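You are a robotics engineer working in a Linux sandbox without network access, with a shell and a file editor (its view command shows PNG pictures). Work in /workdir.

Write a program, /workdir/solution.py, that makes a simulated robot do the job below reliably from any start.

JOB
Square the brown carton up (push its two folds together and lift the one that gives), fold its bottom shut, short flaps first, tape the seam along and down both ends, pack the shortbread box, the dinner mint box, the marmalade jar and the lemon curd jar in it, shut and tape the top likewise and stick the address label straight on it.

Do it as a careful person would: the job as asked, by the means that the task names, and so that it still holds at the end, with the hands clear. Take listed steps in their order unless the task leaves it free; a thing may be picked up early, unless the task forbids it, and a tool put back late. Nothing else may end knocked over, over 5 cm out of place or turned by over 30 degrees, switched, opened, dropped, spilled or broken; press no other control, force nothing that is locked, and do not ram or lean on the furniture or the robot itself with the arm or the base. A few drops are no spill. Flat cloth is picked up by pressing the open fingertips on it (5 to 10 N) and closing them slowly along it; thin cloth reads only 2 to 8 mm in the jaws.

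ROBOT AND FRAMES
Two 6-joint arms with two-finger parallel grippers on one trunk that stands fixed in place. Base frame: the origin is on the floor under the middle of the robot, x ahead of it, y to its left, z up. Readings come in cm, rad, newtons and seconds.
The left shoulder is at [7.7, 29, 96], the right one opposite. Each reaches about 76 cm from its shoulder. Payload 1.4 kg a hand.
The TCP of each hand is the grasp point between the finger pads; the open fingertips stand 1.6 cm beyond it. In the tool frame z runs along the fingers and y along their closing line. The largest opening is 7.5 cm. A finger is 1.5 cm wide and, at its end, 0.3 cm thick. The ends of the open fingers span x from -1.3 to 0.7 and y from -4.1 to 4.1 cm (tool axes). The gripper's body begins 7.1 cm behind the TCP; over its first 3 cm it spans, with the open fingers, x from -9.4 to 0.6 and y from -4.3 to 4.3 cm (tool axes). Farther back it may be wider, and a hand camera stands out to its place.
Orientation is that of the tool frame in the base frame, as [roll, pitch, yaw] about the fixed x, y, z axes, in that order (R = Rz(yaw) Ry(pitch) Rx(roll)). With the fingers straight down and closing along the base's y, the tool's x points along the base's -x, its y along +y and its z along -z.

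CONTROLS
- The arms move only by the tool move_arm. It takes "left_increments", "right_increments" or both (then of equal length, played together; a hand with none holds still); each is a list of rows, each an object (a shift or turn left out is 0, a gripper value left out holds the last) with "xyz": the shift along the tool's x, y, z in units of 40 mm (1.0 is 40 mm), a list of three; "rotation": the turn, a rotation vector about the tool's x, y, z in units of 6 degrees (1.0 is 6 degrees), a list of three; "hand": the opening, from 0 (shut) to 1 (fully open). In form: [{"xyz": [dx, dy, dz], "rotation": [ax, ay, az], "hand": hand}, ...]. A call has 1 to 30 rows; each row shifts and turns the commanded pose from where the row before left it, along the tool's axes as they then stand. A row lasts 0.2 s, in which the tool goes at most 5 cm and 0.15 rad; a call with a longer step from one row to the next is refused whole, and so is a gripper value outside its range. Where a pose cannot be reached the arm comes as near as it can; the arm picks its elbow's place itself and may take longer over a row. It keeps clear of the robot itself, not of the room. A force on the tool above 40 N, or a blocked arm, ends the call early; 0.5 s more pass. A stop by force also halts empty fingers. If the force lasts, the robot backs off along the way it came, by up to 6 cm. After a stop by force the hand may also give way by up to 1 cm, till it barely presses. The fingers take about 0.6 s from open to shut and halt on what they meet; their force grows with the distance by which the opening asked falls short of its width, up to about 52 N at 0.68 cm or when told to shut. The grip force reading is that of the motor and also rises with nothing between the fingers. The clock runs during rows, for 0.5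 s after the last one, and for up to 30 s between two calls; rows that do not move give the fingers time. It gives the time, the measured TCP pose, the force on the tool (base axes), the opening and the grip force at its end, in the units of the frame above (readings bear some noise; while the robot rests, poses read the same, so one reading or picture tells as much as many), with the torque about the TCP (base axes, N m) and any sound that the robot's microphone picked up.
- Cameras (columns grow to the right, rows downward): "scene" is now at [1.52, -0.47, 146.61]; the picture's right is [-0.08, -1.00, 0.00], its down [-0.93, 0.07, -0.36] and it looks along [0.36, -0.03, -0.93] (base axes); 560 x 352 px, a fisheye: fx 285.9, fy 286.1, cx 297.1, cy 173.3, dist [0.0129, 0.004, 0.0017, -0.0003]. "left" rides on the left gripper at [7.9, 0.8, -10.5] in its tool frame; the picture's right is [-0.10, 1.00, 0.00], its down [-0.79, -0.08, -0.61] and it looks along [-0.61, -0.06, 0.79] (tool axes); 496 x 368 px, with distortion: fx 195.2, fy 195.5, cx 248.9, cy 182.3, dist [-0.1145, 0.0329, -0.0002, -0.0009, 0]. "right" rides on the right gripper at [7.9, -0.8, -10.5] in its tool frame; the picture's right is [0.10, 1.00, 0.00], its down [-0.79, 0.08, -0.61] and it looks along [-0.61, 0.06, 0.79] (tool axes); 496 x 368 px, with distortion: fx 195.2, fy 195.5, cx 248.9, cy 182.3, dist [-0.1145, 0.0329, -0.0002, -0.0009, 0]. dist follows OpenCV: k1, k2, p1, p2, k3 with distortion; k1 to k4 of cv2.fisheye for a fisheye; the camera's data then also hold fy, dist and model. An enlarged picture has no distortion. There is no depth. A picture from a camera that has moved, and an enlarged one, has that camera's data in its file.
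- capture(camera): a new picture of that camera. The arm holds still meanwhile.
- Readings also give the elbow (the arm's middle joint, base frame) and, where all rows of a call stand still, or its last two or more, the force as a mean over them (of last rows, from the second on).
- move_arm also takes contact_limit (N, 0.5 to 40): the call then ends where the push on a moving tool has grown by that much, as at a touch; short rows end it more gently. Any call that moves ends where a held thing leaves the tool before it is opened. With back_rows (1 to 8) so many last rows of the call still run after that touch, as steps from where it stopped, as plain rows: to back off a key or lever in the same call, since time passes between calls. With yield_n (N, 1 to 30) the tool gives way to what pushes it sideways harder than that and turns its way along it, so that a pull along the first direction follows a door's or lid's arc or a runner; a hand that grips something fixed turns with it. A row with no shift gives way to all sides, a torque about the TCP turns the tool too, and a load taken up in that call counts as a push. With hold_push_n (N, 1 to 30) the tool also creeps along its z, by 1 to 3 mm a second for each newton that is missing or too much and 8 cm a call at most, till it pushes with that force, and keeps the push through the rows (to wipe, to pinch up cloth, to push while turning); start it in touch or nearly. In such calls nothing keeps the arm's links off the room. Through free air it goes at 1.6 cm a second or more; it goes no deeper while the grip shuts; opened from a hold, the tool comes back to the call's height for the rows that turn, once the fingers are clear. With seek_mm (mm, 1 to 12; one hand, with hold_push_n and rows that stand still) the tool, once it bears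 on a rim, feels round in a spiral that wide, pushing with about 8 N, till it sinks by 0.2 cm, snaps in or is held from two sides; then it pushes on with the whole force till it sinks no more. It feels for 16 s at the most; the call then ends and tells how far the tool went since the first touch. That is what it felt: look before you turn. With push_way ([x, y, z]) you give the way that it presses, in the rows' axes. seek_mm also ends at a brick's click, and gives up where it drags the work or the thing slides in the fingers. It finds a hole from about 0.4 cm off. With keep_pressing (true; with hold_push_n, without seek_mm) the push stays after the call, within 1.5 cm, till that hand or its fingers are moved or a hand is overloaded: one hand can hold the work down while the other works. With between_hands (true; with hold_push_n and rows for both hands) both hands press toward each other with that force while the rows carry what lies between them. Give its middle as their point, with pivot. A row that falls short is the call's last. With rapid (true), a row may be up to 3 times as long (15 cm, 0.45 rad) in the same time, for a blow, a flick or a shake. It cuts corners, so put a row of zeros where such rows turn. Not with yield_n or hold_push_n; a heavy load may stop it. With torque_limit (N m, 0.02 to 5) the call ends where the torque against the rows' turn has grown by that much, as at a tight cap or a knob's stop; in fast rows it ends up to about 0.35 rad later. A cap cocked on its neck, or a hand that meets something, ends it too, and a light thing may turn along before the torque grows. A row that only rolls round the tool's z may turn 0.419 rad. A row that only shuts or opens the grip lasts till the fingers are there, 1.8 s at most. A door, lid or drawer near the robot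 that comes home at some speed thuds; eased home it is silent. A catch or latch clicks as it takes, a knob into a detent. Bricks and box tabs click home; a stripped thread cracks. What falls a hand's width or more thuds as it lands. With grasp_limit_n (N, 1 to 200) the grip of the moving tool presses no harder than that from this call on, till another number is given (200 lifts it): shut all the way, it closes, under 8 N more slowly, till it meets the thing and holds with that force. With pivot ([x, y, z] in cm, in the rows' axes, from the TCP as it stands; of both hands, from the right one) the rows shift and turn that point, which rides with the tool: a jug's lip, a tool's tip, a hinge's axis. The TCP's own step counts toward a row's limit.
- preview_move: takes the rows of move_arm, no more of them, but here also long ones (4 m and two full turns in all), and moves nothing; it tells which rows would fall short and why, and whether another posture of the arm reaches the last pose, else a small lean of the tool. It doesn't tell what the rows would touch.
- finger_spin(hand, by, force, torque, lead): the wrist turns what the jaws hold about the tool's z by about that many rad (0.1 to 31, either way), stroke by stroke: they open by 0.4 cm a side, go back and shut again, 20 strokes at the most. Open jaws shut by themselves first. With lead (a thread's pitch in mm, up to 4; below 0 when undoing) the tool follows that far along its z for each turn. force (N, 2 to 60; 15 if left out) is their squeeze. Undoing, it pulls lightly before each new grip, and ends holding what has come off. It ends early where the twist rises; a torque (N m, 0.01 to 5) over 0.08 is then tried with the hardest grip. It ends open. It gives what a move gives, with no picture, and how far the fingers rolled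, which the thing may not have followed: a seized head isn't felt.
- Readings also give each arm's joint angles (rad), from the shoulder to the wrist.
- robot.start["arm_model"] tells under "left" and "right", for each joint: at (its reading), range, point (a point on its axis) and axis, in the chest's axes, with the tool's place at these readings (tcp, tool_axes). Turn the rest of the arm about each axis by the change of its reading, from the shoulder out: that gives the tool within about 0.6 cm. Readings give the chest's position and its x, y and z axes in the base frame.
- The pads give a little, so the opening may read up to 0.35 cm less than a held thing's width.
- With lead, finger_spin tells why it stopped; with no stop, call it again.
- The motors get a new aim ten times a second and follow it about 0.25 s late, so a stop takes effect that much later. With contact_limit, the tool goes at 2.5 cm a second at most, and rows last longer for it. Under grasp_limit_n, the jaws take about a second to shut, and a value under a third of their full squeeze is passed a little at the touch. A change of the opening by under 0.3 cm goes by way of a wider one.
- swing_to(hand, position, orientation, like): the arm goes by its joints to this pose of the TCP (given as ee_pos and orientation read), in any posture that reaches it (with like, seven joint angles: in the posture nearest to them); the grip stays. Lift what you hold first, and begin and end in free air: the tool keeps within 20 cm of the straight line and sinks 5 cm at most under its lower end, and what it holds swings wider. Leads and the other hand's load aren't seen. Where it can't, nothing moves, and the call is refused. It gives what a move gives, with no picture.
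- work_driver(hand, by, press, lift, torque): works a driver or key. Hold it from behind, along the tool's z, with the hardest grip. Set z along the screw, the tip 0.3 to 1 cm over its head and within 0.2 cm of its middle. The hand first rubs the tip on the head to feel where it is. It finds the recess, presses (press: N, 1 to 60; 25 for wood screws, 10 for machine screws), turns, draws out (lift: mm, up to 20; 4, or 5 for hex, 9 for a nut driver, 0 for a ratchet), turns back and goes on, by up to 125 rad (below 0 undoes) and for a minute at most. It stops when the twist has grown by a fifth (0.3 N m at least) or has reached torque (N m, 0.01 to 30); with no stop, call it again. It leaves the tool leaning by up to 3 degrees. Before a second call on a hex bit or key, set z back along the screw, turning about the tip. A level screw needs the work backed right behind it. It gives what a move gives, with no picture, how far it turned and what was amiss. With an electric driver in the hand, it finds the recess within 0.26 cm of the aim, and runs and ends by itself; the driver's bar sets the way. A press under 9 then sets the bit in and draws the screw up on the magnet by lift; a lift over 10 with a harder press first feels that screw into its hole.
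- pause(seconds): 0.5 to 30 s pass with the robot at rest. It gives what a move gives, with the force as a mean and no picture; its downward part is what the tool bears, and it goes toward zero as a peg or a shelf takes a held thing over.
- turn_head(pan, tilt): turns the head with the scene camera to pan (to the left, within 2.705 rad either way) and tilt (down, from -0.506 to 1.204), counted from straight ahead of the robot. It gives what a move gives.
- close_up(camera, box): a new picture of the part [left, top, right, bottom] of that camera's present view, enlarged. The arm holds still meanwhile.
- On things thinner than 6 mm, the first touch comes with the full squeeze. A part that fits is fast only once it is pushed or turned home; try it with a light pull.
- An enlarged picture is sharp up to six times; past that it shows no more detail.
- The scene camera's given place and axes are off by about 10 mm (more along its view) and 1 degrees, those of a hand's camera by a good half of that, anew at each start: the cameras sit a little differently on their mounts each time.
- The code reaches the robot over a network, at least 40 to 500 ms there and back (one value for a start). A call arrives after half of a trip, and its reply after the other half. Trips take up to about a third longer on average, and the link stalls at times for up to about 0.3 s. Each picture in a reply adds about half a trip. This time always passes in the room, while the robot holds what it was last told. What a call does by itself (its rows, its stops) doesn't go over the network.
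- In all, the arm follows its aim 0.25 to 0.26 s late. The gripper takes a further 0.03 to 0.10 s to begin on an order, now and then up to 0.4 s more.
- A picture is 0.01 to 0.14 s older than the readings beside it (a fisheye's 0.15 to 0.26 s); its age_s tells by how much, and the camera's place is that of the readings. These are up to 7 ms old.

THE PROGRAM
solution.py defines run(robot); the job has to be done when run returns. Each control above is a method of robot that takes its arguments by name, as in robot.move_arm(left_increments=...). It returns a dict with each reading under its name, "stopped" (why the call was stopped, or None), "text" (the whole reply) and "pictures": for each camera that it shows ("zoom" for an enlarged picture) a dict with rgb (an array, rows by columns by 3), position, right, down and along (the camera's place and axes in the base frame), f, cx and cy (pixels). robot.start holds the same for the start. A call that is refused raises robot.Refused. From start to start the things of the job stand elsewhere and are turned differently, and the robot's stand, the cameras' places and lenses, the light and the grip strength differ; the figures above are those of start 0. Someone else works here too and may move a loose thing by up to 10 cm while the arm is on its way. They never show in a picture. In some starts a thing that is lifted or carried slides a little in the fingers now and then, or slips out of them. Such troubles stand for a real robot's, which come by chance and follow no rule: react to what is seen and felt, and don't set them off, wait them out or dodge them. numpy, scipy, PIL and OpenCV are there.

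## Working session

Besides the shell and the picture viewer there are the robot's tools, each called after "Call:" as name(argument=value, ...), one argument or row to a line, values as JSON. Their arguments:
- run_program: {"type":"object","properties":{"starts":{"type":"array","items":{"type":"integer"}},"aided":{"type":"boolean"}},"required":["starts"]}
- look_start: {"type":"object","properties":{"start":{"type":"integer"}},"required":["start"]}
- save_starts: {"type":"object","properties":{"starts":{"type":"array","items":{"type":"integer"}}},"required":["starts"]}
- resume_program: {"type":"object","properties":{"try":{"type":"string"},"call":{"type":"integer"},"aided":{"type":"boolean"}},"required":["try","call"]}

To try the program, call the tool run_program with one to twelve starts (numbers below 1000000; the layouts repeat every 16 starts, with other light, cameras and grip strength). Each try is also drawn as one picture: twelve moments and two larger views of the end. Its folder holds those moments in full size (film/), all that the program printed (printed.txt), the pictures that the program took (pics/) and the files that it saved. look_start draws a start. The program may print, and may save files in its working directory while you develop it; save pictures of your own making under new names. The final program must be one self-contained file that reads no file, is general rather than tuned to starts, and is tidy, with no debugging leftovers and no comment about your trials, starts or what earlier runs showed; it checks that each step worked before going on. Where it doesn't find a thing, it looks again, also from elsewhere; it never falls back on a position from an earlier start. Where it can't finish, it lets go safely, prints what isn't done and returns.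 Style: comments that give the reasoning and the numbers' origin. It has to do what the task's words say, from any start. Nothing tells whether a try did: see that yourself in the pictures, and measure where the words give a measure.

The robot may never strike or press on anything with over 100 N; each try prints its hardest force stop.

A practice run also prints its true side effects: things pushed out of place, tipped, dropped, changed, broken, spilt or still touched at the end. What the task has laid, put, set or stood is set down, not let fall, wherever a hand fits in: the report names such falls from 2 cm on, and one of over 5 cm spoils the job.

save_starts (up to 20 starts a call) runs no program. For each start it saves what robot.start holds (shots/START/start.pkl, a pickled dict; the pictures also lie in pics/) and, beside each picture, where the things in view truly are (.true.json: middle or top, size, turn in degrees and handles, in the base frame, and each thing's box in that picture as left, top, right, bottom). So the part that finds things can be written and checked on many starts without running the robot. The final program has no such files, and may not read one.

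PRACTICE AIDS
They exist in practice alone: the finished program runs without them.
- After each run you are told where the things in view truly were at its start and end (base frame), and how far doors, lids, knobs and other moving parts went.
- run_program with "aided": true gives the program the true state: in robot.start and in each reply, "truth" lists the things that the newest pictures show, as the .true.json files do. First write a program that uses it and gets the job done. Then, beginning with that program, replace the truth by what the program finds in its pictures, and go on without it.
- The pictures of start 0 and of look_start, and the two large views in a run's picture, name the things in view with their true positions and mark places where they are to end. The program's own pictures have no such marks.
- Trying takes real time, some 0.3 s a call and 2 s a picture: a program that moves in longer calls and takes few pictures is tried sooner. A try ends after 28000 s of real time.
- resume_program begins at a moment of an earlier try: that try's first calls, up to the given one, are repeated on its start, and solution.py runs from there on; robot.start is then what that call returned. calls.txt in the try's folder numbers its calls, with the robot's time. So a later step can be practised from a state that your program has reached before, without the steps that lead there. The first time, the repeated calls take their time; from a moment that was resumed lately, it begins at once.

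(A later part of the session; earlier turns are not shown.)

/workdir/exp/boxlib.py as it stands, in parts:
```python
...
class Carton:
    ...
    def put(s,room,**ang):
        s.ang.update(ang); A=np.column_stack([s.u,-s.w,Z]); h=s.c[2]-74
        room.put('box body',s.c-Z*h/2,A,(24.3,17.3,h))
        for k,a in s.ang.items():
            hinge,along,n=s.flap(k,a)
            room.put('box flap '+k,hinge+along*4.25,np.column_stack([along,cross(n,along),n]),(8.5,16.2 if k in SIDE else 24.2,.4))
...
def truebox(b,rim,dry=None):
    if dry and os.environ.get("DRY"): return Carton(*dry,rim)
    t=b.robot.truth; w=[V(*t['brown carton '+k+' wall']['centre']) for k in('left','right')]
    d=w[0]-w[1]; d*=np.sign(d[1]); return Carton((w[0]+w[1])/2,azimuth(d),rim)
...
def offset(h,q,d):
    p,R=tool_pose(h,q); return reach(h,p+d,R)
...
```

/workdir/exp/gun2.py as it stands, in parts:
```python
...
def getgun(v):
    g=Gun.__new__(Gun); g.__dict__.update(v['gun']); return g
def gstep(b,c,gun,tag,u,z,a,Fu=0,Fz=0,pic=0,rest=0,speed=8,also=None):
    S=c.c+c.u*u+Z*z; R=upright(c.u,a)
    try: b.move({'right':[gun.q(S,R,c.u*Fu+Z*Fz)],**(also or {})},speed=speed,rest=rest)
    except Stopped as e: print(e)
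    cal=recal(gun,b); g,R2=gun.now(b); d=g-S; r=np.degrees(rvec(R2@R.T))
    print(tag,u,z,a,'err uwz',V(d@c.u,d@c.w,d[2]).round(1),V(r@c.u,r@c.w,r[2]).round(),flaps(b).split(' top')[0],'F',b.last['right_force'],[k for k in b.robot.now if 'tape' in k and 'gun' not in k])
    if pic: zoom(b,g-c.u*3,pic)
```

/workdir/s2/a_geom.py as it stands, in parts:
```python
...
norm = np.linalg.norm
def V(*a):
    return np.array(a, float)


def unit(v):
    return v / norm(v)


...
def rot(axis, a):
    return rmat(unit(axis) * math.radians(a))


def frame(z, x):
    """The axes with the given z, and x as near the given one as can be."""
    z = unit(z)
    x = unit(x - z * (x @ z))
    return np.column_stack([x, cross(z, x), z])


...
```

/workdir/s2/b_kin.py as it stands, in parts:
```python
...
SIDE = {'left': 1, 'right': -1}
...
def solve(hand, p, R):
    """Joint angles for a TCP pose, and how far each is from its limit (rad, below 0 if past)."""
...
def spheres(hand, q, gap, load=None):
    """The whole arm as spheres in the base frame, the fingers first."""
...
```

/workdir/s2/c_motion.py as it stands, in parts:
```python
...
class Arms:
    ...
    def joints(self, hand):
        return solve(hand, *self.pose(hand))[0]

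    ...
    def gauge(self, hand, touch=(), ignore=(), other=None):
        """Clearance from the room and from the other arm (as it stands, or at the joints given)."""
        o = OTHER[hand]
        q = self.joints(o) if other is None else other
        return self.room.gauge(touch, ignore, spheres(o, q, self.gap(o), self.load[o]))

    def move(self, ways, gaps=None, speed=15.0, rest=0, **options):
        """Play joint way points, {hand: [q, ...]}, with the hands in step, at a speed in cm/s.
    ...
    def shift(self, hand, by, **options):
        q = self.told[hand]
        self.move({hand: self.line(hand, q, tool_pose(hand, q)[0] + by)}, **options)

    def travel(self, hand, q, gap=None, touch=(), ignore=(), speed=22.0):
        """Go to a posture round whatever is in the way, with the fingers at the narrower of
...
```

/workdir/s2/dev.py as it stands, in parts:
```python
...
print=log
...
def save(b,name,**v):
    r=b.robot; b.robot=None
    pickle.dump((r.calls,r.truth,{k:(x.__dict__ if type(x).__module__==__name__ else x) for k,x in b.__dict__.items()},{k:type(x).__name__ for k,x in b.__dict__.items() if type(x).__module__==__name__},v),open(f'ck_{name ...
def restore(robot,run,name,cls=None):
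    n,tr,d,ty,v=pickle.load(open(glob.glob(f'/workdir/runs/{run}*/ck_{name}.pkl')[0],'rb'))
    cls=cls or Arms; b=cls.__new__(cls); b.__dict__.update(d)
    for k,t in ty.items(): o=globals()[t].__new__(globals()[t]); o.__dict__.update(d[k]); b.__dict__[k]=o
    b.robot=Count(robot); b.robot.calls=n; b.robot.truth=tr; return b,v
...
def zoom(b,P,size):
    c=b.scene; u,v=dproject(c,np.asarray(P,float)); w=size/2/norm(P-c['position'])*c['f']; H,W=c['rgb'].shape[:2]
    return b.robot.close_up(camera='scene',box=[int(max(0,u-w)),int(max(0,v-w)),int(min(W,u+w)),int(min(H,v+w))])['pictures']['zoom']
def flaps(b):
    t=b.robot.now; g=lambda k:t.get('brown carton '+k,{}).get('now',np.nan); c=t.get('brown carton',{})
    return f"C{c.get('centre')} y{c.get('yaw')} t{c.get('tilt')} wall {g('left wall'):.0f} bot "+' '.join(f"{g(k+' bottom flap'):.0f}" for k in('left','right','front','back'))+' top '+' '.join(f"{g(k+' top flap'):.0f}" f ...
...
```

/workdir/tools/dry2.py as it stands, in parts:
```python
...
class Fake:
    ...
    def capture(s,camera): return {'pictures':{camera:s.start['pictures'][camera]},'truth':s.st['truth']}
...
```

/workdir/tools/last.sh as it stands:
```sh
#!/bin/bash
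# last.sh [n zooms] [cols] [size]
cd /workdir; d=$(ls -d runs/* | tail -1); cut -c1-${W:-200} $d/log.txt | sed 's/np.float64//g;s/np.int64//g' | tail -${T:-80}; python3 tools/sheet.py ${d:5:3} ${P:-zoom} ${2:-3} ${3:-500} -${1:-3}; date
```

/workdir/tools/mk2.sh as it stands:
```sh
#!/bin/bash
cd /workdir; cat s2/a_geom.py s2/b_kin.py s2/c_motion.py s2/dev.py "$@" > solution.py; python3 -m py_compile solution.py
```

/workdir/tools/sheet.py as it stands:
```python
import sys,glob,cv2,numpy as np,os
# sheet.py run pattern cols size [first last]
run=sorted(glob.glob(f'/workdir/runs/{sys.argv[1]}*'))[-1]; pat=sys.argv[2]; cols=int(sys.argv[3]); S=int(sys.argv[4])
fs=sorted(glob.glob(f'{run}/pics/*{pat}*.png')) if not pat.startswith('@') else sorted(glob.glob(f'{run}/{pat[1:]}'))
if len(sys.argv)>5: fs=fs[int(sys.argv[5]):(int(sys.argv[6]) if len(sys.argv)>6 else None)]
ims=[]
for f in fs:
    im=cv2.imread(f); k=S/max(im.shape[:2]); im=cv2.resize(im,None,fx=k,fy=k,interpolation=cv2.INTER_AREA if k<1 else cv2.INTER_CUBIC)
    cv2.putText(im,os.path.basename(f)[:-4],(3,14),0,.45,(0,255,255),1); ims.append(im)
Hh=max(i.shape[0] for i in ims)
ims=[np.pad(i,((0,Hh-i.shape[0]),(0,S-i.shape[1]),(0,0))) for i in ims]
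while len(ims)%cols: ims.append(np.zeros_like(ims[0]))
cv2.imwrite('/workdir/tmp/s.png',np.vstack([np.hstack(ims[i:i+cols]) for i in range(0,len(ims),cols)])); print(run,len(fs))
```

```bash
cd /workdir && cat > exp/e32.py <<'E'
def lookfrom(b,h,eye,target):
    al=unit(target-eye); best=None
    Rc=np.column_stack([V(-.1*SIDE[h],1,0),V(-.79,-.08*SIDE[h],-.61),V(-.61,-.06*SIDE[h],.79)]); U,_,W=np.linalg.svd(Rc); Rc=U@W
    for sp in range(0,360,30):
        R=rot(al,sp)@frame(al,Z+.01*X)@Rc.T
        p=eye-R@V(7.9,.8*SIDE[h],-10.5); q,sl=solve(h,p,R)
        sc=min(sl.min(),.3,b.gauge(h)(spheres(h,q,0)).min()/10)-.02*norm(q-b.told[h])
        if best is None or sc>best[0]: best=(sc,q)
    print('look',best[0]); b.travel(h,best[1],0); return b.robot.capture(camera=h)
def run(robot):
    b,v=restore(robot,'033','hold'); gun=getgun(v); c=truebox(b,92.6,((40.15,-13.85),111))
    if os.environ.get('DRY'):
        gun.M=frame(V(.11,-.01,-.99),V(.99,.08,.11)); gun.o=V(20.06,4.85,1.5)
    st=lambda *a,**k: gstep(b,c,gun,*a,**k)
    st('go',-17,0,110); st('go',-16,-4.5,110); st('go',-15,-4.5,110); st('touch',-13.4,-4.5,110,2); st('press',-13.4,-4.5,110,5,rest=3)
    st('up',-13.4,-2,110,4,1); st('up',-13.4,0,105,2,1); st('edge',-13.2,1.2,92,1,0); st('edge',-12.6,1.8,78,0,-2,pic=24); st('top',-11.5,1.7,75,0,-6)
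    st('top',-8,1.7,75,1,-8); st('top',-4,1.7,80,1,-8,pic=30)
    save(b,'half',c=c.__dict__,gun=gun.__dict__)
    b.move({'left':[offset('left',b.joints('left'),Z*4)]}); print(flaps(b)); b.shift('left',V(0,25,0)); zoom(b,c.c,40); print(flaps(b))
    st('top',0,1.7,78,1,-8); st('top',5,1.7,75,1,-8);  st('top',10,1.7,70,1,-8,pic=40)
    save(b,'far',c=c.__dict__,gun=gun.__dict__)
    st('top',12,1.7,70,1,-3); st('off',14,1.5,70,1,0); st('off',18,1.5,70,1,0,pic=24)
    for a in range(76,125,6):
        st('tilt',18,1.5,a,1,0)
        if 'snap' in str(b.last.get('heard')): break
    zoom(b,c.c+c.u*14,24); st('away',20,8,100); st('away',-5,12,100); zoom(b,c.c+c.u*4,40)
    save(b,'cut',c=c.__dict__,gun=gun.__dict__)
    c.put(b.room,left=90,right=90,far=90,near=90); lookfrom(b,'left',c.c+c.u*30-c.w*8+Z*10,c.c+c.u*12-Z*2)
E
tools/mk2.sh exp/boxlib.py exp/gun2.py exp/e32.py; cat tools/dry2.py | head -50; python3 tools/dry2.py 0 | tail -5; tail -5 tmp/log.txt | cut -c1-150
```

```text
# dry run: perfect arm, no world; only checks reach and syntax
import sys,pickle,importlib.util,numpy as np,os
os.environ["DRY"]="1"; os.chdir('/workdir/tmp')
sp=importlib.util.spec_from_file_location('sol','/workdir/solution.py'); S=importlib.util.module_from_spec(sp); sp.loader.exec_module(S)
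from scipy.spatial.transform import Rotation as Ro
_rpy=lambda o: Ro.from_euler('xyz',o).as_matrix()
class Fake:
    class Refused(Exception): pass
    def __init__(s,n):
        s.start=pickle.load(open(f'/workdir/shots/{n}/start.pkl','rb')); s.st=dict(s.start); s.t=0; s.calls=0
        import json
        s.st['truth']=s.start['truth']=json.load(open(f'/workdir/shots/{n}/pics/000_scene.true.json'))['things']
    def rep(s): s.calls+=1; s.st['time']=round(s.t,1); s.st['text']=''; s.st['stopped']=None; return dict(s.st)
    def move_arm(s,**k):
        for h in('left','right'):
            p=np.array(s.st[h+'_ee_pos']);R=_rpy(s.st[h+'_orientation'])
            rows=k.get(h+'_increments',[])
            for r in rows:
                assert np.linalg.norm(r.get('xyz',[0]))*4<=5.001 and np.linalg.norm(r.get('rotation',[0]))*np.radians(6)<=.1501
                p=p+R@np.array(r.get('xyz',[0,0,0]))*4; R=R@Ro.from_rotvec(np.array(r.get('rotation',[0,0,0]))*np.radians(6)).as_matrix()
            s.st[h+'_ee_pos']=p.tolist(); s.st[h+'_orientation']=Ro.from_matrix(R).as_euler('xyz').tolist()
            for r in rows:
                if 'hand' in r: s.st[h+'_finger_gap']=r['hand']*7.5
            if rows: n=len(rows); s.st[h+'_joint angles']=np.insert(S.solve(h,p,R)[0],2,0).tolist()
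        s.t+=n*.2+.8; return s.rep()
    def swing_to(s,hand,position,orientation,like=None):
        s.st[hand+'_ee_pos']=position; s.st[hand+'_orientation']=orientation; assert S.margin(hand,np.array(position),_rpy(orientation))>0; return s.rep()
    def turn_head(s,**k): return s.rep()
    def pause(s,**k): return s.rep()
    def capture(s,camera): return {'pictures':{camera:s.start['pictures'][camera]},'truth':s.st['truth']}
    def close_up(s,camera,box): return {'pictures':{'zoom':s.start['pictures'][camera]},'truth':s.st['truth']}
f=Fake(int(sys.argv[1]))
if hasattr(S,'restore'):
    _r=S.restore
    def rr(*a):
        b,v=_r(*a); f.st=dict(b.last); return b,v
    S.restore=rr
if hasattr(S,'fromold'):
    _o=S.fromold
    def ro(*a):
        b,v=_o(*a); f.st=dict(b.last); return b,v
    S.fromold=ro
S.run(f); print('dry ok',round(f.t),'s',f.calls,'calls')
dry ok 52 s 33 calls
tilt 18 1.5 124 err uwz [1.7 2.4 4.8] [-5.  6. -1.] C[32.0, -16.9, 87.6] y-69.0 t90 wall 90 bot 99 98 91 91 F [0.5, -0.3, -4.7] []
away 20 8 100 err uwz [1.2 2.8 3.4] [-2.  6. -2.] C[32.0, -16.9, 87.6] y-69.0 t90 wall 90 bot 99 98 91 91 F [0.5, -0.3, -4.7] []
away -5 12 100 err uwz [-1.2  2.3  1.7] [-3. -1. -2.] C[32.0, -16.9, 87.6] y-69.0 t90 wall 90 bot 99 98 91 91 F [0.5, -0.3, -4.7] []
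== ckpt cut call 171 t 49.0
look 0.269959172225878
```

Call:
resume_program(
  try="033",
  call=133,
  aided=true,
)

```text
refused: try: one of 024_start0, 025_start0, 026_start0, 027_start0, 028_start0, 029_start0, 030_start0, 031_start0, 032_start0, 033_start0, 034_start0, 035_start0
```

Call:
resume_program(
  try="033_start0",
  call=133,
  aided=true,
)

```text
start 0: the program ran to its end; ended at 246 s after 41 calls; force stops 0; side effects: gift carton back bottom is still touched; gift tape gun is still touched; picture: runs/036_start0/film.png
truly, at the start (base frame, cm): shortbread box middle [65.5, 14.0, 75.8], turned 95.0 degrees; brown carton inside top [43.0, 0.0, 82.8], turned -90.0 degrees; dinner mint box middle [66.2, -5.2, 75.5], turned 116.0 degrees; marmalade jar middle [49.9, 34.3, 77.0], turned 111.0 degrees; lemon curd jar middle [41.6, 35.6, 77.0], turned -94.0 degrees; address label middle [68.5, -23.5, 81.5], turned -90.0 degrees; brown carton left bottom flap middle [38.5, 3.5, 74.9], turned to 0.0 degrees (shut 90.0, open 0.0); brown carton front bottom flap middle [38.1, 0.0, 74.2], turned to 0.0 degrees (shut 90.0, open 0.0); brown carton left wall middle [47.5, 3.5, 74.9], turned to 2.0 degrees (shut 90.0, open 0.0); red tape gun middle [51.4, -41.6, 76.9], turned 10.0 degrees; brown carton right bottom flap middle [38.5, -20.5, 74.5], turned to -0.0 degrees (shut 90.0, open 0.0); brown carton left top flap middle [56.5, 3.5, 74.9], turned to 0.0 degrees (shut 90.0, open 0.0); brown carton back bottom flap middle [38.1, -17.0, 75.2], turned to 0.0 degrees (shut 90.0, open 0.0); brown carton back wall middle [47.5, -17.0, 75.2], turned to 178.0 degrees (shut 90.0, open 0.0); microwave timer dial middle [58.0,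 46.6, 100.7], turned to 0.0 degrees (shut 0.0, open 300.0); microwave power dial middle [58.0, 46.6, 110.4], turned to 180.0 degrees (shut 0.0, open 180.0)
truly, at the end (base frame, cm): brown carton middle [22.5, 0.6, 86.8], turned -85.0 degrees; shortbread box middle [65.5, 14.0, 75.8], turned 95.0 degrees; brown carton inside top [30.8, 1.3, 91.8], turned -85.0 degrees; dinner mint box middle [66.2, -5.2, 75.5], turned 116.0 degrees; marmalade jar middle [49.9, 34.3, 77.0], turned 111.0 degrees; lemon curd jar middle [41.6, 35.6, 77.0], turned -94.0 degrees; address label middle [68.5, -23.5, 81.5], turned -90.0 degrees; brown carton left bottom flap middle [30.1, 8.8, 91.8], turned to 92.2 degrees (shut 90.0, open 0.0); brown carton back bottom flap middle [35.2, 1.0, 93.4], turned to 80.5 degrees (shut 90.0, open 0.0); brown carton front bottom flap middle [25.1, 0.8, 95.1], turned to 45.7 degrees (shut 90.0, open 0.0); red tape gun middle [44.8, -25.4, 117.9], turned 111.0 degrees; brown carton left wall middle [30.2, 13.1, 87.3], turned to 87.7 degrees (shut 90.0, open 0.0); brown carton right bottom flap middle [31.7, -6.9, 92.1], turned to 89.5 degrees (shut 90.0, open 0.0); brown carton back wall middle [39.8, 1.3, 87.8], turned to 92.3 degrees (shut 90.0, open 0.0); brown carton right wall middle [32.1, -11.2, 87.4], turned to 87.7 degrees (shut 90.0, open 0.0); brown carton back top flap middle [40.3, 1.3, 78.5], turned to 1.0 degrees (shut 90.0, open 0.0)
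truly, parts that move: brown carton left bottom flap turns from 90 (shut) to 0 (open) degrees: 0 at the start, 0 to 98.9 on the way, 92.2 at the end; brown carton front bottom flap turns from 90 (shut) to 0 (open) degrees: 0 at the start, 0 to 90.7 on the way, 45.7 at the end; brown carton left wall turns from 90 (shut) to 0 (open) degrees: 2 at the start, 2 to 89.8 on the way, 87.7 at the end; brown carton right bottom flap turns from 90 (shut) to 0 (open) degrees: -0 at the start, -0 to 97.7 on the way, 89.5 at the end; brown carton left top flap turns from 90 (shut) to 0 (open) degrees: 0 at the start, -0.9 to 1 on the way, -0.9 at the end; brown carton back bottom flap turns from 90 (shut) to 0 (open) degrees: 0 at the start, 0 to 90.7 on the way, 80.5 at the end; brown carton back wall turns from 90 (shut) to 0 (open) degrees: 178 at the start, 90.2 to 178 on the way, 92.3 at the end; microwave timer dial turns from 0 (shut) to 300 (open) degrees: 0 at the start, 0 to 0 on the way, 0 at the end
```

```bash
cd /workdir && T=60 W=170 tools/last.sh 7 4 450
```

```text
go -17 0 110 err uwz [-0.8 -9.3  2.2] [21. -0. 11.] C[32.0, -16.9, 87.6] y-69.0 t90 wall 90 bot 99 98 91 91 F [-6.1, 5.0, -9.0] []
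go -16 -4.5 110 err uwz [-0.1 -0.1  0.1] [1. 1. 0.] C[32.0, -16.9, 87.6] y-69.0 t90 wall 90 bot 99 98 91 91 F [3.1, -1.1, -2.9] []
go -15 -4.5 110 err uwz [-0.2  0.1 -0. ] [ 1. -0. -1.] C[32.0, -16.9, 87.6] y-69.0 t90 wall 90 bot 99 98 91 91 F [2.8, -2.3, -3.3] []
  !! 137 heard: rip
touch -13.4 -4.5 110 err uwz [-0.3 -0.   0.1] [ 0.  0. -1.] C[32.0, -16.9, 87.6] y-69.0 t90 wall 90 bot 99 98 91 91 F [1.5, -2.9, -1.2] []
press -13.4 -4.5 110 err uwz [-0.3  0.1  0. ] [-0. -0. -1.] C[32.0, -16.9, 87.6] y-69.0 t90 wall 90 bot 99 98 91 91 F [-1.3, -5.6, -4.6] []
  !! 139 heard: rip
up -13.4 -2 110 err uwz [-0.2  0.4  0.2] [-0.  0. -1.] C[32.0, -16.9, 87.6] y-69.0 t90 wall 90 bot 99 98 91 91 F [1.4, -3.2, -6.7] []
up -13.4 0 105 err uwz [0.  0.4 0.4] [-1.  0.  0.] C[32.0, -16.9, 87.6] y-69.0 t90 wall 90 bot 99 98 91 91 F [-0.9, -1.8, -7.0] []
edge -13.2 1.2 92 err uwz [ 1.1 -0.   0.2] [-0.  2.  5.] C[32.0, -16.9, 87.6] y-69.0 t90 wall 90 bot 99 98 91 91 F [4.7, -2.6, -1.4] []
edge -12.6 1.8 78 err uwz [-0.2 -0.2 -0.9] [ 1. -0. -3.] C[32.0, -16.9, 87.6] y-69.0 t90 wall 90 bot 99 98 91 91 F [0.9, -1.6, 0.4] []
top -11.5 1.7 75 err uwz [-2.2 -3.6 -3.9] [ 8. -2. -4.] C[32.0, -16.9, 87.6] y-69.0 t90 wall 90 bot 99 98 91 91 F [1.1, -3.6, -3.7] []
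  !! 145 heard: snap
top -8 1.7 75 err uwz [-4.8 -5.4 -4.5] [11. -6. -5.] C[31.1, -16.2, 87.7] y-72.0 t90 wall 90 bot 98 98 91 91 F [7.3, -6.1, -1.1] []
top -4 1.7 80 err uwz [-8.3 -6.  -4.4] [ 12. -12.  -8.] C[30.7, -15.6, 87.7] y-74.0 t90 wall 90 bot 98 98 91 91 F [6.0, -8.3, -0.9] []
== ckpt half call 147 t 214.7
C[29.1, -9.0, 87.6] y-77.0 t90 wall 89 bot 93 89 70 57 top 0 nan nan nan
C[29.0, 11.9, 87.2] y-88.0 t89 wall 88 bot 93 89 60 54 top 1 nan nan nan
top 0 1.7 78 err uwz [ 1.2 -5.9 -6.2] [13.  1.  2.] C[29.0, 11.9, 87.2] y-88.0 t89 wall 88 bot 93 89 60 54 F [-1.0, -2.6, -6.1] []
top 5 1.7 75 err uwz [-0.3 -4.8 -5.4] [11. -2.  3.] C[29.0, 11.9, 87.2] y-88.0 t89 wall 88 bot 93 89 60 54 F [0.2, -2.1, -5.1] []
top 10 1.7 70 err uwz [-0.1 -2.8 -4.5] [ 7. -2.  1.] C[29.0, 11.9, 87.2] y-88.0 t89 wall 88 bot 93 89 60 54 F [-2.0, -6.9, -8.2] []
== ckpt far call 154 t 223.5
top 12 1.7 70 err uwz [ 1.  -1.  -1.4] [3. 1. 3.] C[29.0, 11.9, 87.2] y-88.0 t89 wall 88 bot 93 89 60 54 F [-0.6, -2.0, -5.2] []
off 14 1.5 70 err uwz [0.7 0.3 0. ] [-0.  1.  2.] C[28.9, 12.0, 87.2] y-89.0 t89 wall 88 bot 93 89 60 54 F [1.8, 3.1, -1.5] []
off 18 1.5 70 err uwz [-1.1 -0.4 -0.3] [ 0. -2. -3.] C[28.0, 13.8, 87.3] y-94.0 t89 wall 88 bot 93 89 62 54 F [-2.5, -10.4, -9.4] []
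tilt 18 1.5 76 err uwz [-0.8 -0.7 -0.3] [ 2. -2.  1.] C[28.0, 14.0, 87.3] y-95.0 t89 wall 88 bot 93 89 62 54 F [0.7, -0.5, -1.0] []
tilt 18 1.5 82 err uwz [-0.5 -0.5 -0.4] [ 1. -1. -2.] C[28.0, 14.2, 87.3] y-95.0 t89 wall 88 bot 93 89 62 54 F [0.9, 1.5, -1.6] []
tilt 18 1.5 88 err uwz [-0.5 -0.6 -0.5] [ 2. -1.  2.] C[28.0, 14.2, 87.3] y-95.0 t89 wall 88 bot 93 89 61 54 F [-1.0, -0.7, -6.8] []
tilt 18 1.5 94 err uwz [-0.2 -0.6 -0.5] [ 1. -1.  3.] C[28.0, 14.4, 87.3] y-95.0 t89 wall 88 bot 93 89 61 54 F [0.7, 1.4, -4.0] []
tilt 18 1.5 100 err uwz [-0.4 -0.3 -0.6] [ 2. -2. -3.] C[28.1, 14.4, 87.2] y-95.0 t89 wall 88 bot 93 89 61 54 F [1.9, 4.9, 0.3] []
tilt 18 1.5 106 err uwz [-0.1 -0.4 -0.6] [ 1. -0.  2.] C[28.1, 14.4, 87.2] y-94.0 t89 wall 88 bot 93 89 61 54 F [1.8, 2.6, -2.5] []
tilt 18 1.5 112 err uwz [ 0.1 -0.5 -0.6] [ 2. -0. -0.] C[28.0, 14.5, 87.3] y-95.0 t89 wall 88 bot 93 89 61 54 F [1.2, 2.2, -4.2] []
tilt 18 1.5 118 err uwz [ 0.3 -0.4 -0.5] [1. 0. 1.] C[28.1, 14.4, 87.3] y-95.0 t89 wall 88 bot 93 89 61 54 F [1.6, 1.8, -2.1] []
tilt 18 1.5 124 err uwz [ 0.1 -0.5 -0.4] [ 2. -0.  0.] C[28.0, 14.5, 87.3] y-95.0 t89 wall 88 bot 93 89 61 54 F [1.1, 1.3, -4.2] []
away 20 8 100 err uwz [-0.   0.3 -0.3] [-0. -1. -1.] C[26.8, 17.3, 87.2] y-99.0 t89 wall 89 bot 92 88 46 52 F [-1.2, -2.2, -7.5] []
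away -5 12 100 err uwz [0.5 0.  0.6] [-0.  3.  2.] C[27.2, 17.6, 87.2] y-101.0 t88 wall 89 bot 92 88 46 52 F [-0.5, -0.5, -6.8] []
== ckpt cut call 171 t 242.8
look 0.26982810595807394
/workdir/runs/036_start0 7
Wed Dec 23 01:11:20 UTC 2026
```

View /workdir/tmp/s.png

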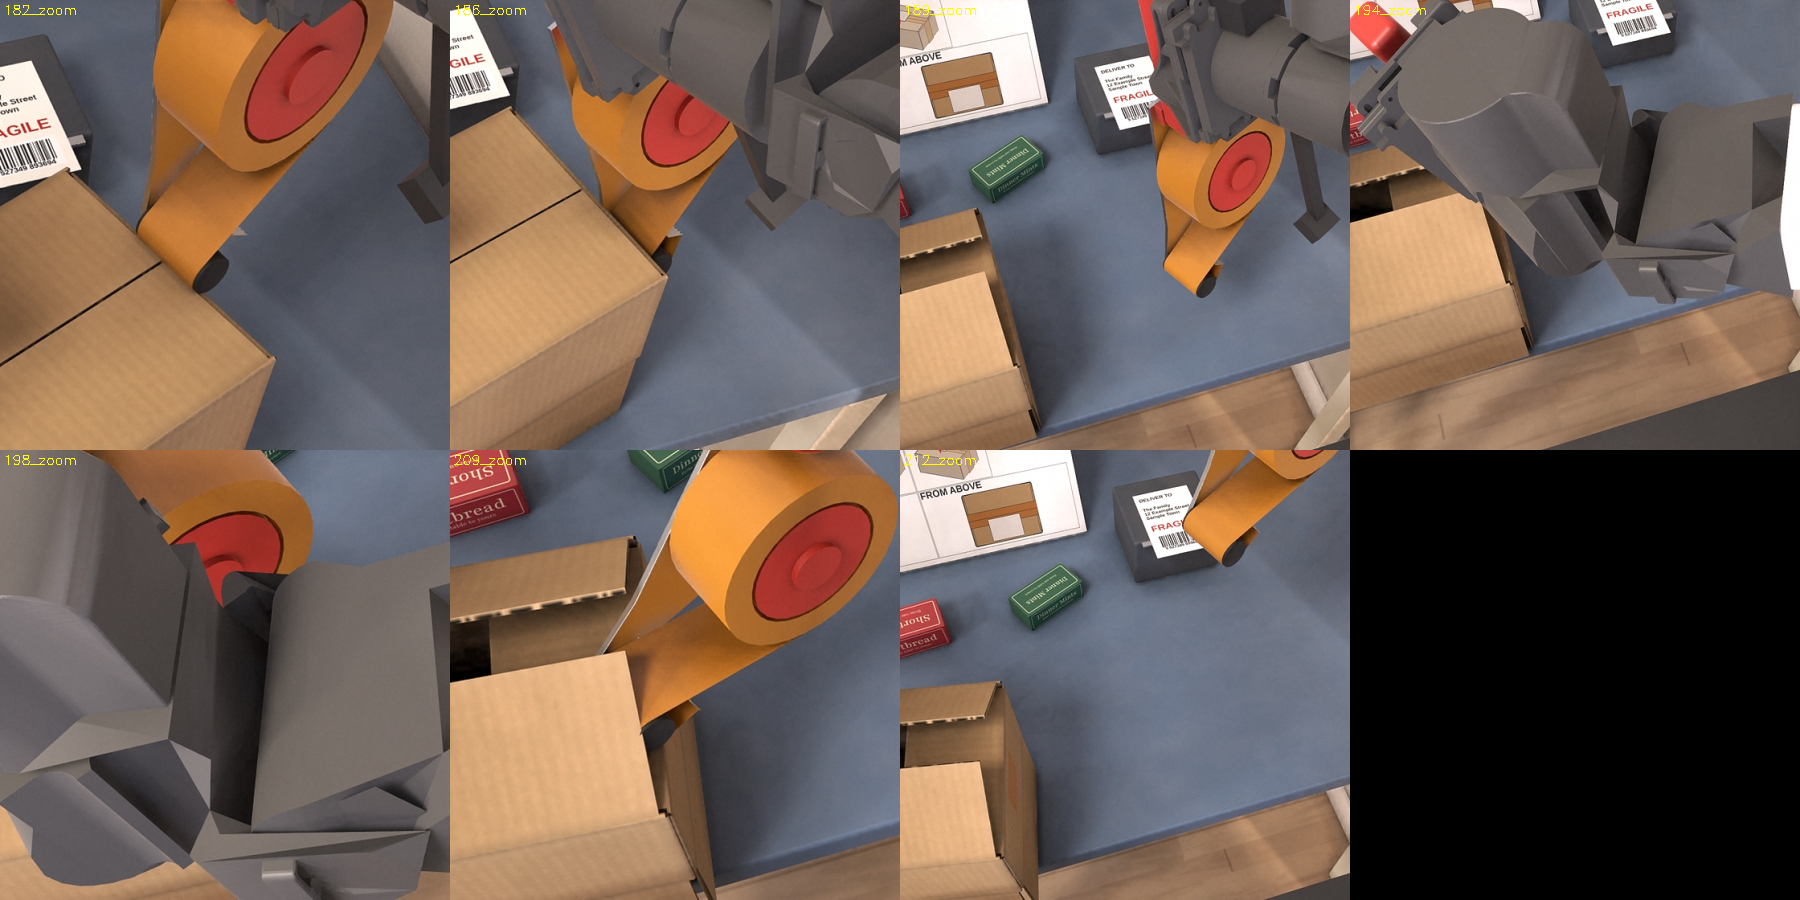

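View /workdir/runs/036_start0/film.png

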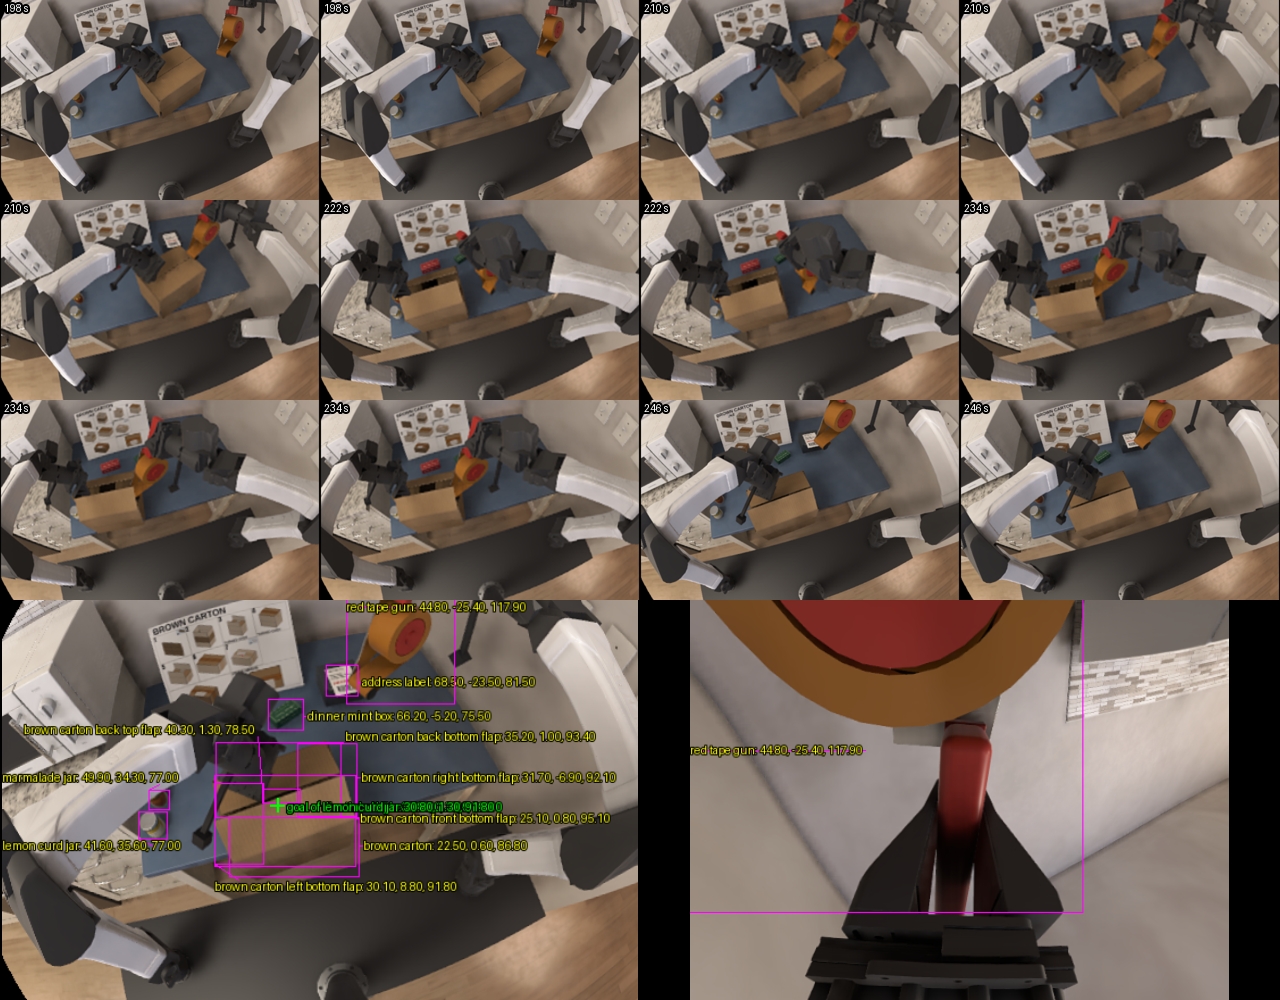

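```bash
cd /workdir && cut -c1-150 runs/034*/log.txt | head -24; sed -n 1,10p exp/e32.py | grep -v "^def run" | head -9 >> exp/gun2.py; cat > exp/e33.py <<'E'
def run(robot):
    b,v=restore(robot,'033','hold'); gun=getgun(v); c=truebox(b,92.6,((40.15,-13.85),111))
    if os.environ.get('DRY'):
        gun.M=frame(V(.11,-.01,-.99),V(.99,.08,.11)); gun.o=V(20.06,4.85,1.5)
    st=lambda *a,**k: gstep(b,c,gun,*a,**k)
    st('go',-17,0,110); st('go',-16,-4.5,110); st('go',-15,-4.5,110); st('touch',-13.6,-4.5,110,2); st('press',-13.6,-4.5,110,4,rest=3)
    st('up',-13.6,-2,110,3,1); st('up',-13.6,0,105,1.5,1); st('edge',-13.4,1.3,95,.5,.5); st('edge',-12.8,2.3,80,0,0,pic=24); st('top',-10,2.3,75,0,0,pic=24);st('top',-10,1.7,75,0,-3)
    st('top',-8,1.7,75,1,-8); st('top',-4,1.7,80,1,-8,pic=30)
    save(b,'half',c=c.__dict__,gun=gun.__dict__)
    b.move({'left':[offset('left',b.joints('left'),Z*3)]}); print(flaps(b)); b.shift('left',Z*7); print(flaps(b)); b.shift('left',V(0,25,0)); zoom(b,c.c,40); print(flaps(b))
    c.put(b.room,left=90,right=90,far=90,near=90); lookfrom(b,'left',c.c+c.u*22-c.w*12+Z*6,c.c+c.u*6)
    eye=lambda: b.robot.capture(camera='left')
    st('top',0,1.7,78,1,-8); eye(); st('top',5,1.7,75,1,-8); eye()
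    save(b,'far',c=c.__dict__,gun=gun.__dict__)
    st('top',5,1.7,75,0,-2); st('lift',6,4,75); eye(); st('lift',10,5,75); eye()
    for a in range(82,130,7):
        st('tilt',10,5,a)
        if 'snap' in str(b.last.get('heard')): break
    eye(); st('away',10,10,100); eye(); st('away',-15,12,100); zoom(b,c.c+c.u*2,36); eye()
    save(b,'cut',c=c.__dict__,gun=gun.__dict__)
E
tools/mk2.sh exp/boxlib.py exp/gun2.py exp/e33.py; python3 tools/dry2.py 0 | tail -5; grep -E "look|lean" tmp/log.txt | cut -c1-150
```

```text
[ 40.15 -13.85  92.6 ] 110.96982555246255 [[ 0.85  0.09  0.52]
 [ 0.08 -1.    0.05]
 [ 0.52 -0.01 -0.85]] [17.25  4.66 10.96]
go -17 0 110 err uwz [-0.8 -9.3  2.3] [21.  0. 12.] C[32.0, -16.9, 87.6] y-69.0 t90 wall 90 bot 99 98 91 91 F [4.1, -2.9, -0.2] []
go -16 -4.5 110 err uwz [0.1 0.1 0. ] [ 1.  0. -2.] C[32.0, -16.9, 87.6] y-69.0 t90 wall 90 bot 99 98 91 91 F [3.6, -1.2, -2.9] []
go -15 -4.5 110 err uwz [-0.2 -0.2  0.1] [0. 0. 1.] C[32.0, -16.9, 87.6] y-69.0 t90 wall 90 bot 99 98 91 91 F [1.4, -1.1, -3.2] []
touch -13.4 -4.5 110 err uwz [-0.2  0.3  0.4] [ 0.  0. -1.] C[32.0, -16.9, 87.6] y-69.0 t90 wall 90 bot 99 98 91 91 F [1.8, -4.2, -3.3] []
press -13.4 -4.5 110 err uwz [-0.1  0.6  0.3] [-0. -1. -2.] C[32.0, -16.9, 87.7] y-69.0 t90 wall 90 bot 99 98 91 91 F [2.2, -5.1, -3.0] []
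up -13.4 -2 110 err uwz [-0.1  0.4  0.4] [-1. -0.  1.] C[31.9, -16.8, 87.7] y-69.0 t90 wall 90 bot 98 98 91 91 F [3.5, -4.4, -7.4] []
up -13.4 0.4 110 err uwz [ 5.1 -1.3  1.7] [1. 8. 4.] C[32.0, -16.9, 87.6] y-69.0 t90 wall 90 bot 98 97 91 91 F [-3.3, 2.5, -7.2] []
edge -13 1.5 108 err uwz [ 5.6 -2.2 -0.1] [ 3. 10.  5.] C[32.0, -16.9, 87.6] y-69.0 t90 wall 90 bot 98 97 91 91 F [0.1, -0.9, -6.8] []
top -11.5 1.9 105 err uwz [ 4.4 -2.  -0.5] [4. 7. 3.] C[32.0, -16.9, 87.6] y-69.0 t90 wall 90 bot 98 97 91 91 F [-1.6, 0.1, -2.2] []
top -8 1.9 105 err uwz [ 3.5 -1.7 -0.4] [3. 6. 3.] C[32.0, -16.9, 87.6] y-69.0 t90 wall 90 bot 98 97 91 91 F [1.4, -1.7, 6.4] []
top -4 1.9 105 err uwz [ 2.9 -1.6 -0.4] [3. 5. 3.] C[32.0, -16.9, 87.6] y-69.0 t90 wall 90 bot 98 97 91 91 F [-1.1, -1.5, 2.1] []
== ckpt half call 148 t 212.9
time: 212.9
left_ee_pos: [38.04, -5.4, 94.94]
left_orientation: [-3.131, 0.673, 1.899]
left_force: [-1.5, 2.1, 19.4]
left_torque: [0.15, 0.02, 0.02]
left_finger_gap: 4.95
left_grasp_force: 0.1
left_joint angles: [0.764, 0.401, 0.0, 1.553, 0.576, 1.271, -0.386]
left_elbow: [14.89, 21.5, 120.3]
dry ok 53 s 32 calls
look -0.006207327000922705
```

Call:
resume_program(
  try="033_start0",
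  call=133,
  aided=true,
)

```text
start 0: the program ran to its end; ended at 247 s after 45 calls; force stops 0; side effects: gift carton front bottom is still touched; gift tape gun is still touched; picture: runs/037_start0/film.png
truly, at the start (base frame, cm): shortbread box middle [65.5, 14.0, 75.8], turned 95.0 degrees; brown carton inside top [43.0, 0.0, 82.8], turned -90.0 degrees; dinner mint box middle [66.2, -5.2, 75.5], turned 116.0 degrees; marmalade jar middle [49.9, 34.3, 77.0], turned 111.0 degrees; lemon curd jar middle [41.6, 35.6, 77.0], turned -94.0 degrees; address label middle [68.5, -23.5, 81.5], turned -90.0 degrees; brown carton left bottom flap middle [38.5, 3.5, 74.9], turned to 0.0 degrees (shut 90.0, open 0.0); brown carton front bottom flap middle [38.1, 0.0, 74.2], turned to 0.0 degrees (shut 90.0, open 0.0); brown carton left wall middle [47.5, 3.5, 74.9], turned to 2.0 degrees (shut 90.0, open 0.0); red tape gun middle [51.4, -41.6, 76.9], turned 10.0 degrees; brown carton right bottom flap middle [38.5, -20.5, 74.5], turned to -0.0 degrees (shut 90.0, open 0.0); brown carton left top flap middle [56.5, 3.5, 74.9], turned to 0.0 degrees (shut 90.0, open 0.0); brown carton back bottom flap middle [38.1, -17.0, 75.2], turned to 0.0 degrees (shut 90.0, open 0.0); brown carton back wall middle [47.5, -17.0, 75.2], turned to 178.0 degrees (shut 90.0, open 0.0); microwave timer dial middle [58.0, 46.6, 100.7], turned to 0.0 degrees (shut 0.0, open 300.0); microwave power dial middle [58.0, 46.6, 110.4], turned to 180.0 degrees (shut 0.0, open 180.0)
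truly, at the end (base frame, cm): brown carton middle [31.8, -17.1, 87.6], turned -69.0 degrees; shortbread box middle [65.5, 14.0, 75.8], turned 95.0 degrees; brown carton inside top [39.8, -14.0, 92.1], turned -69.0 degrees; dinner mint box middle [66.2, -5.2, 75.5], turned 116.0 degrees; lemon curd jar middle [41.6, 35.6, 77.0], turned -94.0 degrees; address label middle [68.5, -23.5, 81.5], turned -90.0 degrees; brown carton left bottom flap middle [37.0, -6.7, 92.1], turned to 92.7 degrees (shut 90.0, open 0.0); brown carton left wall middle [35.5, -2.7, 87.6], turned to 89.7 degrees (shut 90.0, open 0.0); red tape gun middle [48.2, -34.7, 117.9], turned 109.0 degrees; brown carton front bottom flap middle [35.8, -15.6, 92.7], turned to 90.4 degrees (shut 90.0, open 0.0); brown carton back bottom flap middle [43.9, -12.5, 92.7], turned to 90.3 degrees (shut 90.0, open 0.0); brown carton left top flap middle [35.5, -2.7, 78.7], turned to 0.0 degrees (shut 90.0, open 0.0); brown carton back wall middle [48.0, -10.9, 87.6], turned to 90.3 degrees (shut 90.0, open 0.0); brown carton right bottom flap middle [42.7, -21.3, 92.2], turned to 91.3 degrees (shut 90.0, open 0.0); brown carton front top flap middle [31.7, -17.2, 78.3], turned to -0.5 degrees (shut 90.0, open 0.0); brown carton right wall middle [44.3, -25.4, 87.6], turned to 89.7 degrees (shut 90.0, open 0.0)
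truly, parts that move: brown carton left bottom flap turns from 90 (shut) to 0 (open) degrees: 0 at the start, 0 to 98.9 on the way, 92.7 at the end; brown carton front bottom flap turns from 90 (shut) to 0 (open) degrees: 0 at the start, 0 to 90.7 on the way, 90.4 at the end; brown carton left wall turns from 90 (shut) to 0 (open) degrees: 2 at the start, 2 to 89.7 on the way, 89.7 at the end; brown carton right bottom flap turns from 90 (shut) to 0 (open) degrees: -0 at the start, -0 to 97.7 on the way, 91.3 at the end; brown carton left top flap turns from 90 (shut) to 0 (open) degrees: 0 at the start, 0 to 0 on the way, 0 at the end; brown carton back bottom flap turns from 90 (shut) to 0 (open) degrees: 0 at the start, 0 to 90.7 on the way, 90.3 at the end; brown carton back wall turns from 90 (shut) to 0 (open) degrees: 178 at the start, 90.3 to 178 on the way, 90.3 at the end; microwave timer dial turns from 0 (shut) to 300 (open) degrees: 0 at the start, 0 to 0 on the way, 0 at the end
```

```bash
cd /workdir && P=left tools/last.sh 8 4 450 >/dev/null; cp tmp/s.png tmp/s2.png; T=60 W=170 tools/last.sh 5 3 500
```

```text
go -17 0 110 err uwz [-0.8 -9.3  2.3] [21.  0. 12.] C[32.0, -16.9, 87.6] y-69.0 t90 wall 90 bot 99 98 91 91 F [4.1, -2.9, -0.2] []
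go -16 -4.5 110 err uwz [0.1 0.1 0. ] [ 1.  0. -2.] C[32.0, -16.9, 87.6] y-69.0 t90 wall 90 bot 99 98 91 91 F [3.6, -1.2, -2.9] []
go -15 -4.5 110 err uwz [-0.2 -0.2  0.1] [0. 0. 1.] C[32.0, -16.9, 87.6] y-69.0 t90 wall 90 bot 99 98 91 91 F [1.4, -1.1, -3.2] []
touch -13.6 -4.5 110 err uwz [-0.1  0.2  0.3] [ 0.  0. -1.] C[32.0, -16.9, 87.6] y-69.0 t90 wall 90 bot 99 98 91 91 F [3.6, -4.3, -3.0] []
  !! 138 heard: rip
press -13.6 -4.5 110 err uwz [0.  0.3 0.3] [ 0.  0. -1.] C[32.0, -16.9, 87.6] y-69.0 t90 wall 90 bot 99 98 91 91 F [0.3, -4.3, -4.2] []
up -13.6 -2 110 err uwz [-0.1  0.5  0.1] [-1. -0.  1.] C[32.0, -16.9, 87.6] y-69.0 t90 wall 90 bot 99 98 91 91 F [6.0, -4.6, -4.7] []
up -13.6 0 105 err uwz [0.3 0.5 0.5] [-1.  0.  0.] C[32.0, -16.9, 87.6] y-69.0 t90 wall 90 bot 99 98 91 91 F [-0.5, -1.8, -6.3] []
edge -13.4 1.3 95 err uwz [0.6 0.5 0.2] [-0.  1. -0.] C[32.0, -16.9, 87.6] y-69.0 t90 wall 90 bot 99 98 91 91 F [2.7, -2.9, -3.9] []
edge -12.8 2.3 80 err uwz [-0.2  0.5  0.3] [-1. -0.  1.] C[32.0, -16.9, 87.6] y-69.0 t90 wall 90 bot 99 98 91 91 F [5.5, -1.3, -0.1] []
top -10 2.3 75 err uwz [0.1 0.5 0.2] [-0. -0.  1.] C[32.0, -16.9, 87.6] y-69.0 t90 wall 90 bot 99 98 91 91 F [1.8, -0.6, -2.9] []
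top -10 1.7 75 err uwz [ 0.1 -0.2 -0.2] [1. 0. 1.] C[32.0, -16.9, 87.6] y-69.0 t90 wall 90 bot 99 98 91 91 F [-2.5, 0.4, -5.1] []
  !! 147 heard: snap, rip
top -8 1.7 75 err uwz [-0.2 -0.  -0.3] [ 0.  0. -2.] C[32.0, -16.9, 87.6] y-69.0 t90 wall 90 bot 99 98 91 91 F [3.4, 0.4, 5.0] []
  !! 148 heard: rip
top -4 1.7 80 err uwz [-0.3 -0.2 -0.3] [ 1. -1.  2.] C[32.0, -16.9, 87.6] y-69.0 t90 wall 90 bot 99 98 91 91 F [0.0, -1.7, 1.0] []
== ckpt half call 149 t 215.4
C[31.9, -17.0, 87.6] y-69.0 t90 wall 90 bot 97 97 91 91 top 0 nan nan 2
C[31.9, -17.0, 87.6] y-69.0 t90 wall 90 bot 96 97 91 91 top 0 nan nan nan
C[31.9, -17.0, 87.6] y-69.0 t90 wall 90 bot 96 97 91 91 top nan nan nan nan
look -0.0061579506977248386
  !! 155 heard: rip
  !! 157 heard: rip
top 0 1.7 78 err uwz [ 0.5  0.  -0.2] [ 1.  0. -2.] C[31.8, -17.1, 87.6] y-69.0 t90 wall 90 bot 96 96 91 91 F [0.3, -1.6, 3.8] []
  !! 159 heard: rip
top 5 1.7 75 err uwz [ 0.7  0.1 -0.3] [-0.  1.  0.] C[31.8, -17.1, 87.6] y-69.0 t90 wall 90 bot 95 96 91 91 F [-1.3, -2.8, 0.6] []
== ckpt far call 160 t 229.4
top 5 1.7 75 err uwz [ 0.3  0.  -0.2] [-0. -0.  1.] C[31.8, -17.1, 87.6] y-69.0 t90 wall 90 bot 95 95 90 91 F [0.0, 0.1, -3.6] []
lift 6 4 75 err uwz [0.1 0.1 0.2] [-0.  0.  1.] C[31.8, -17.1, 87.6] y-69.0 t90 wall 90 bot 95 94 90 90 F [-3.1, -4.0, -10.3] []
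lift 10 5 75 err uwz [0.1 0.3 0.2] [-1.  1. -1.] C[31.8, -17.1, 87.6] y-69.0 t90 wall 90 bot 95 94 90 90 F [-2.2, -5.0, -8.1] []
tilt 10 5 82 err uwz [0.3 0.  0.6] [-0.  0.  3.] C[31.8, -17.1, 87.6] y-69.0 t90 wall 90 bot 94 94 90 90 F [1.8, 4.8, 0.6] []
tilt 10 5 89 err uwz [0.1 0.3 0.2] [ 0.  0. -1.] C[31.8, -17.1, 87.6] y-69.0 t90 wall 90 bot 94 94 90 90 F [-0.9, 0.4, -6.4] []
tilt 10 5 96 err uwz [0.2 0.5 0.5] [ 0.  0. -1.] C[31.8, -17.1, 87.6] y-69.0 t90 wall 90 bot 94 94 90 90 F [1.9, 3.0, -0.7] []
tilt 10 5 103 err uwz [0.1 0.4 0.4] [-0.  1. -1.] C[31.8, -17.1, 87.6] y-69.0 t90 wall 90 bot 94 93 90 90 F [0.7, 0.6, -0.2] []
tilt 10 5 110 err uwz [0.3 0.  0.4] [0. 1. 1.] C[31.8, -17.1, 87.6] y-69.0 t90 wall 90 bot 94 93 90 90 F [-0.1, 1.3, -6.7] []
tilt 10 5 117 err uwz [0.1 0.1 0.4] [0. 0. 0.] C[31.8, -17.1, 87.6] y-69.0 t90 wall 90 bot 93 93 90 90 F [1.8, 1.8, -3.7] []
tilt 10 5 124 err uwz [0.1 0.1 0.8] [-0.  1. -1.] C[31.8, -17.1, 87.6] y-69.0 t90 wall 90 bot 93 93 90 90 F [2.0, 2.1, 0.0] []
  !! 174 heard: snap
away 10 10 100 err uwz [0.4 0.3 0.3] [-1.  1.  1.] C[31.8, -17.1, 87.6] y-69.0 t90 wall 90 bot 93 92 90 90 F [-2.0, -2.0, -7.0] []
away -15 12 100 err uwz [ 0.6 -0.   0.5] [-1.  2.  1.] C[31.8, -17.1, 87.6] y-69.0 t90 wall 90 bot 93 91 90 90 F [-2.3, 2.0, -7.8] []
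== ckpt cut call 178 t 247.0
/workdir/runs/037_start0 5
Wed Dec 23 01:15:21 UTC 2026
```

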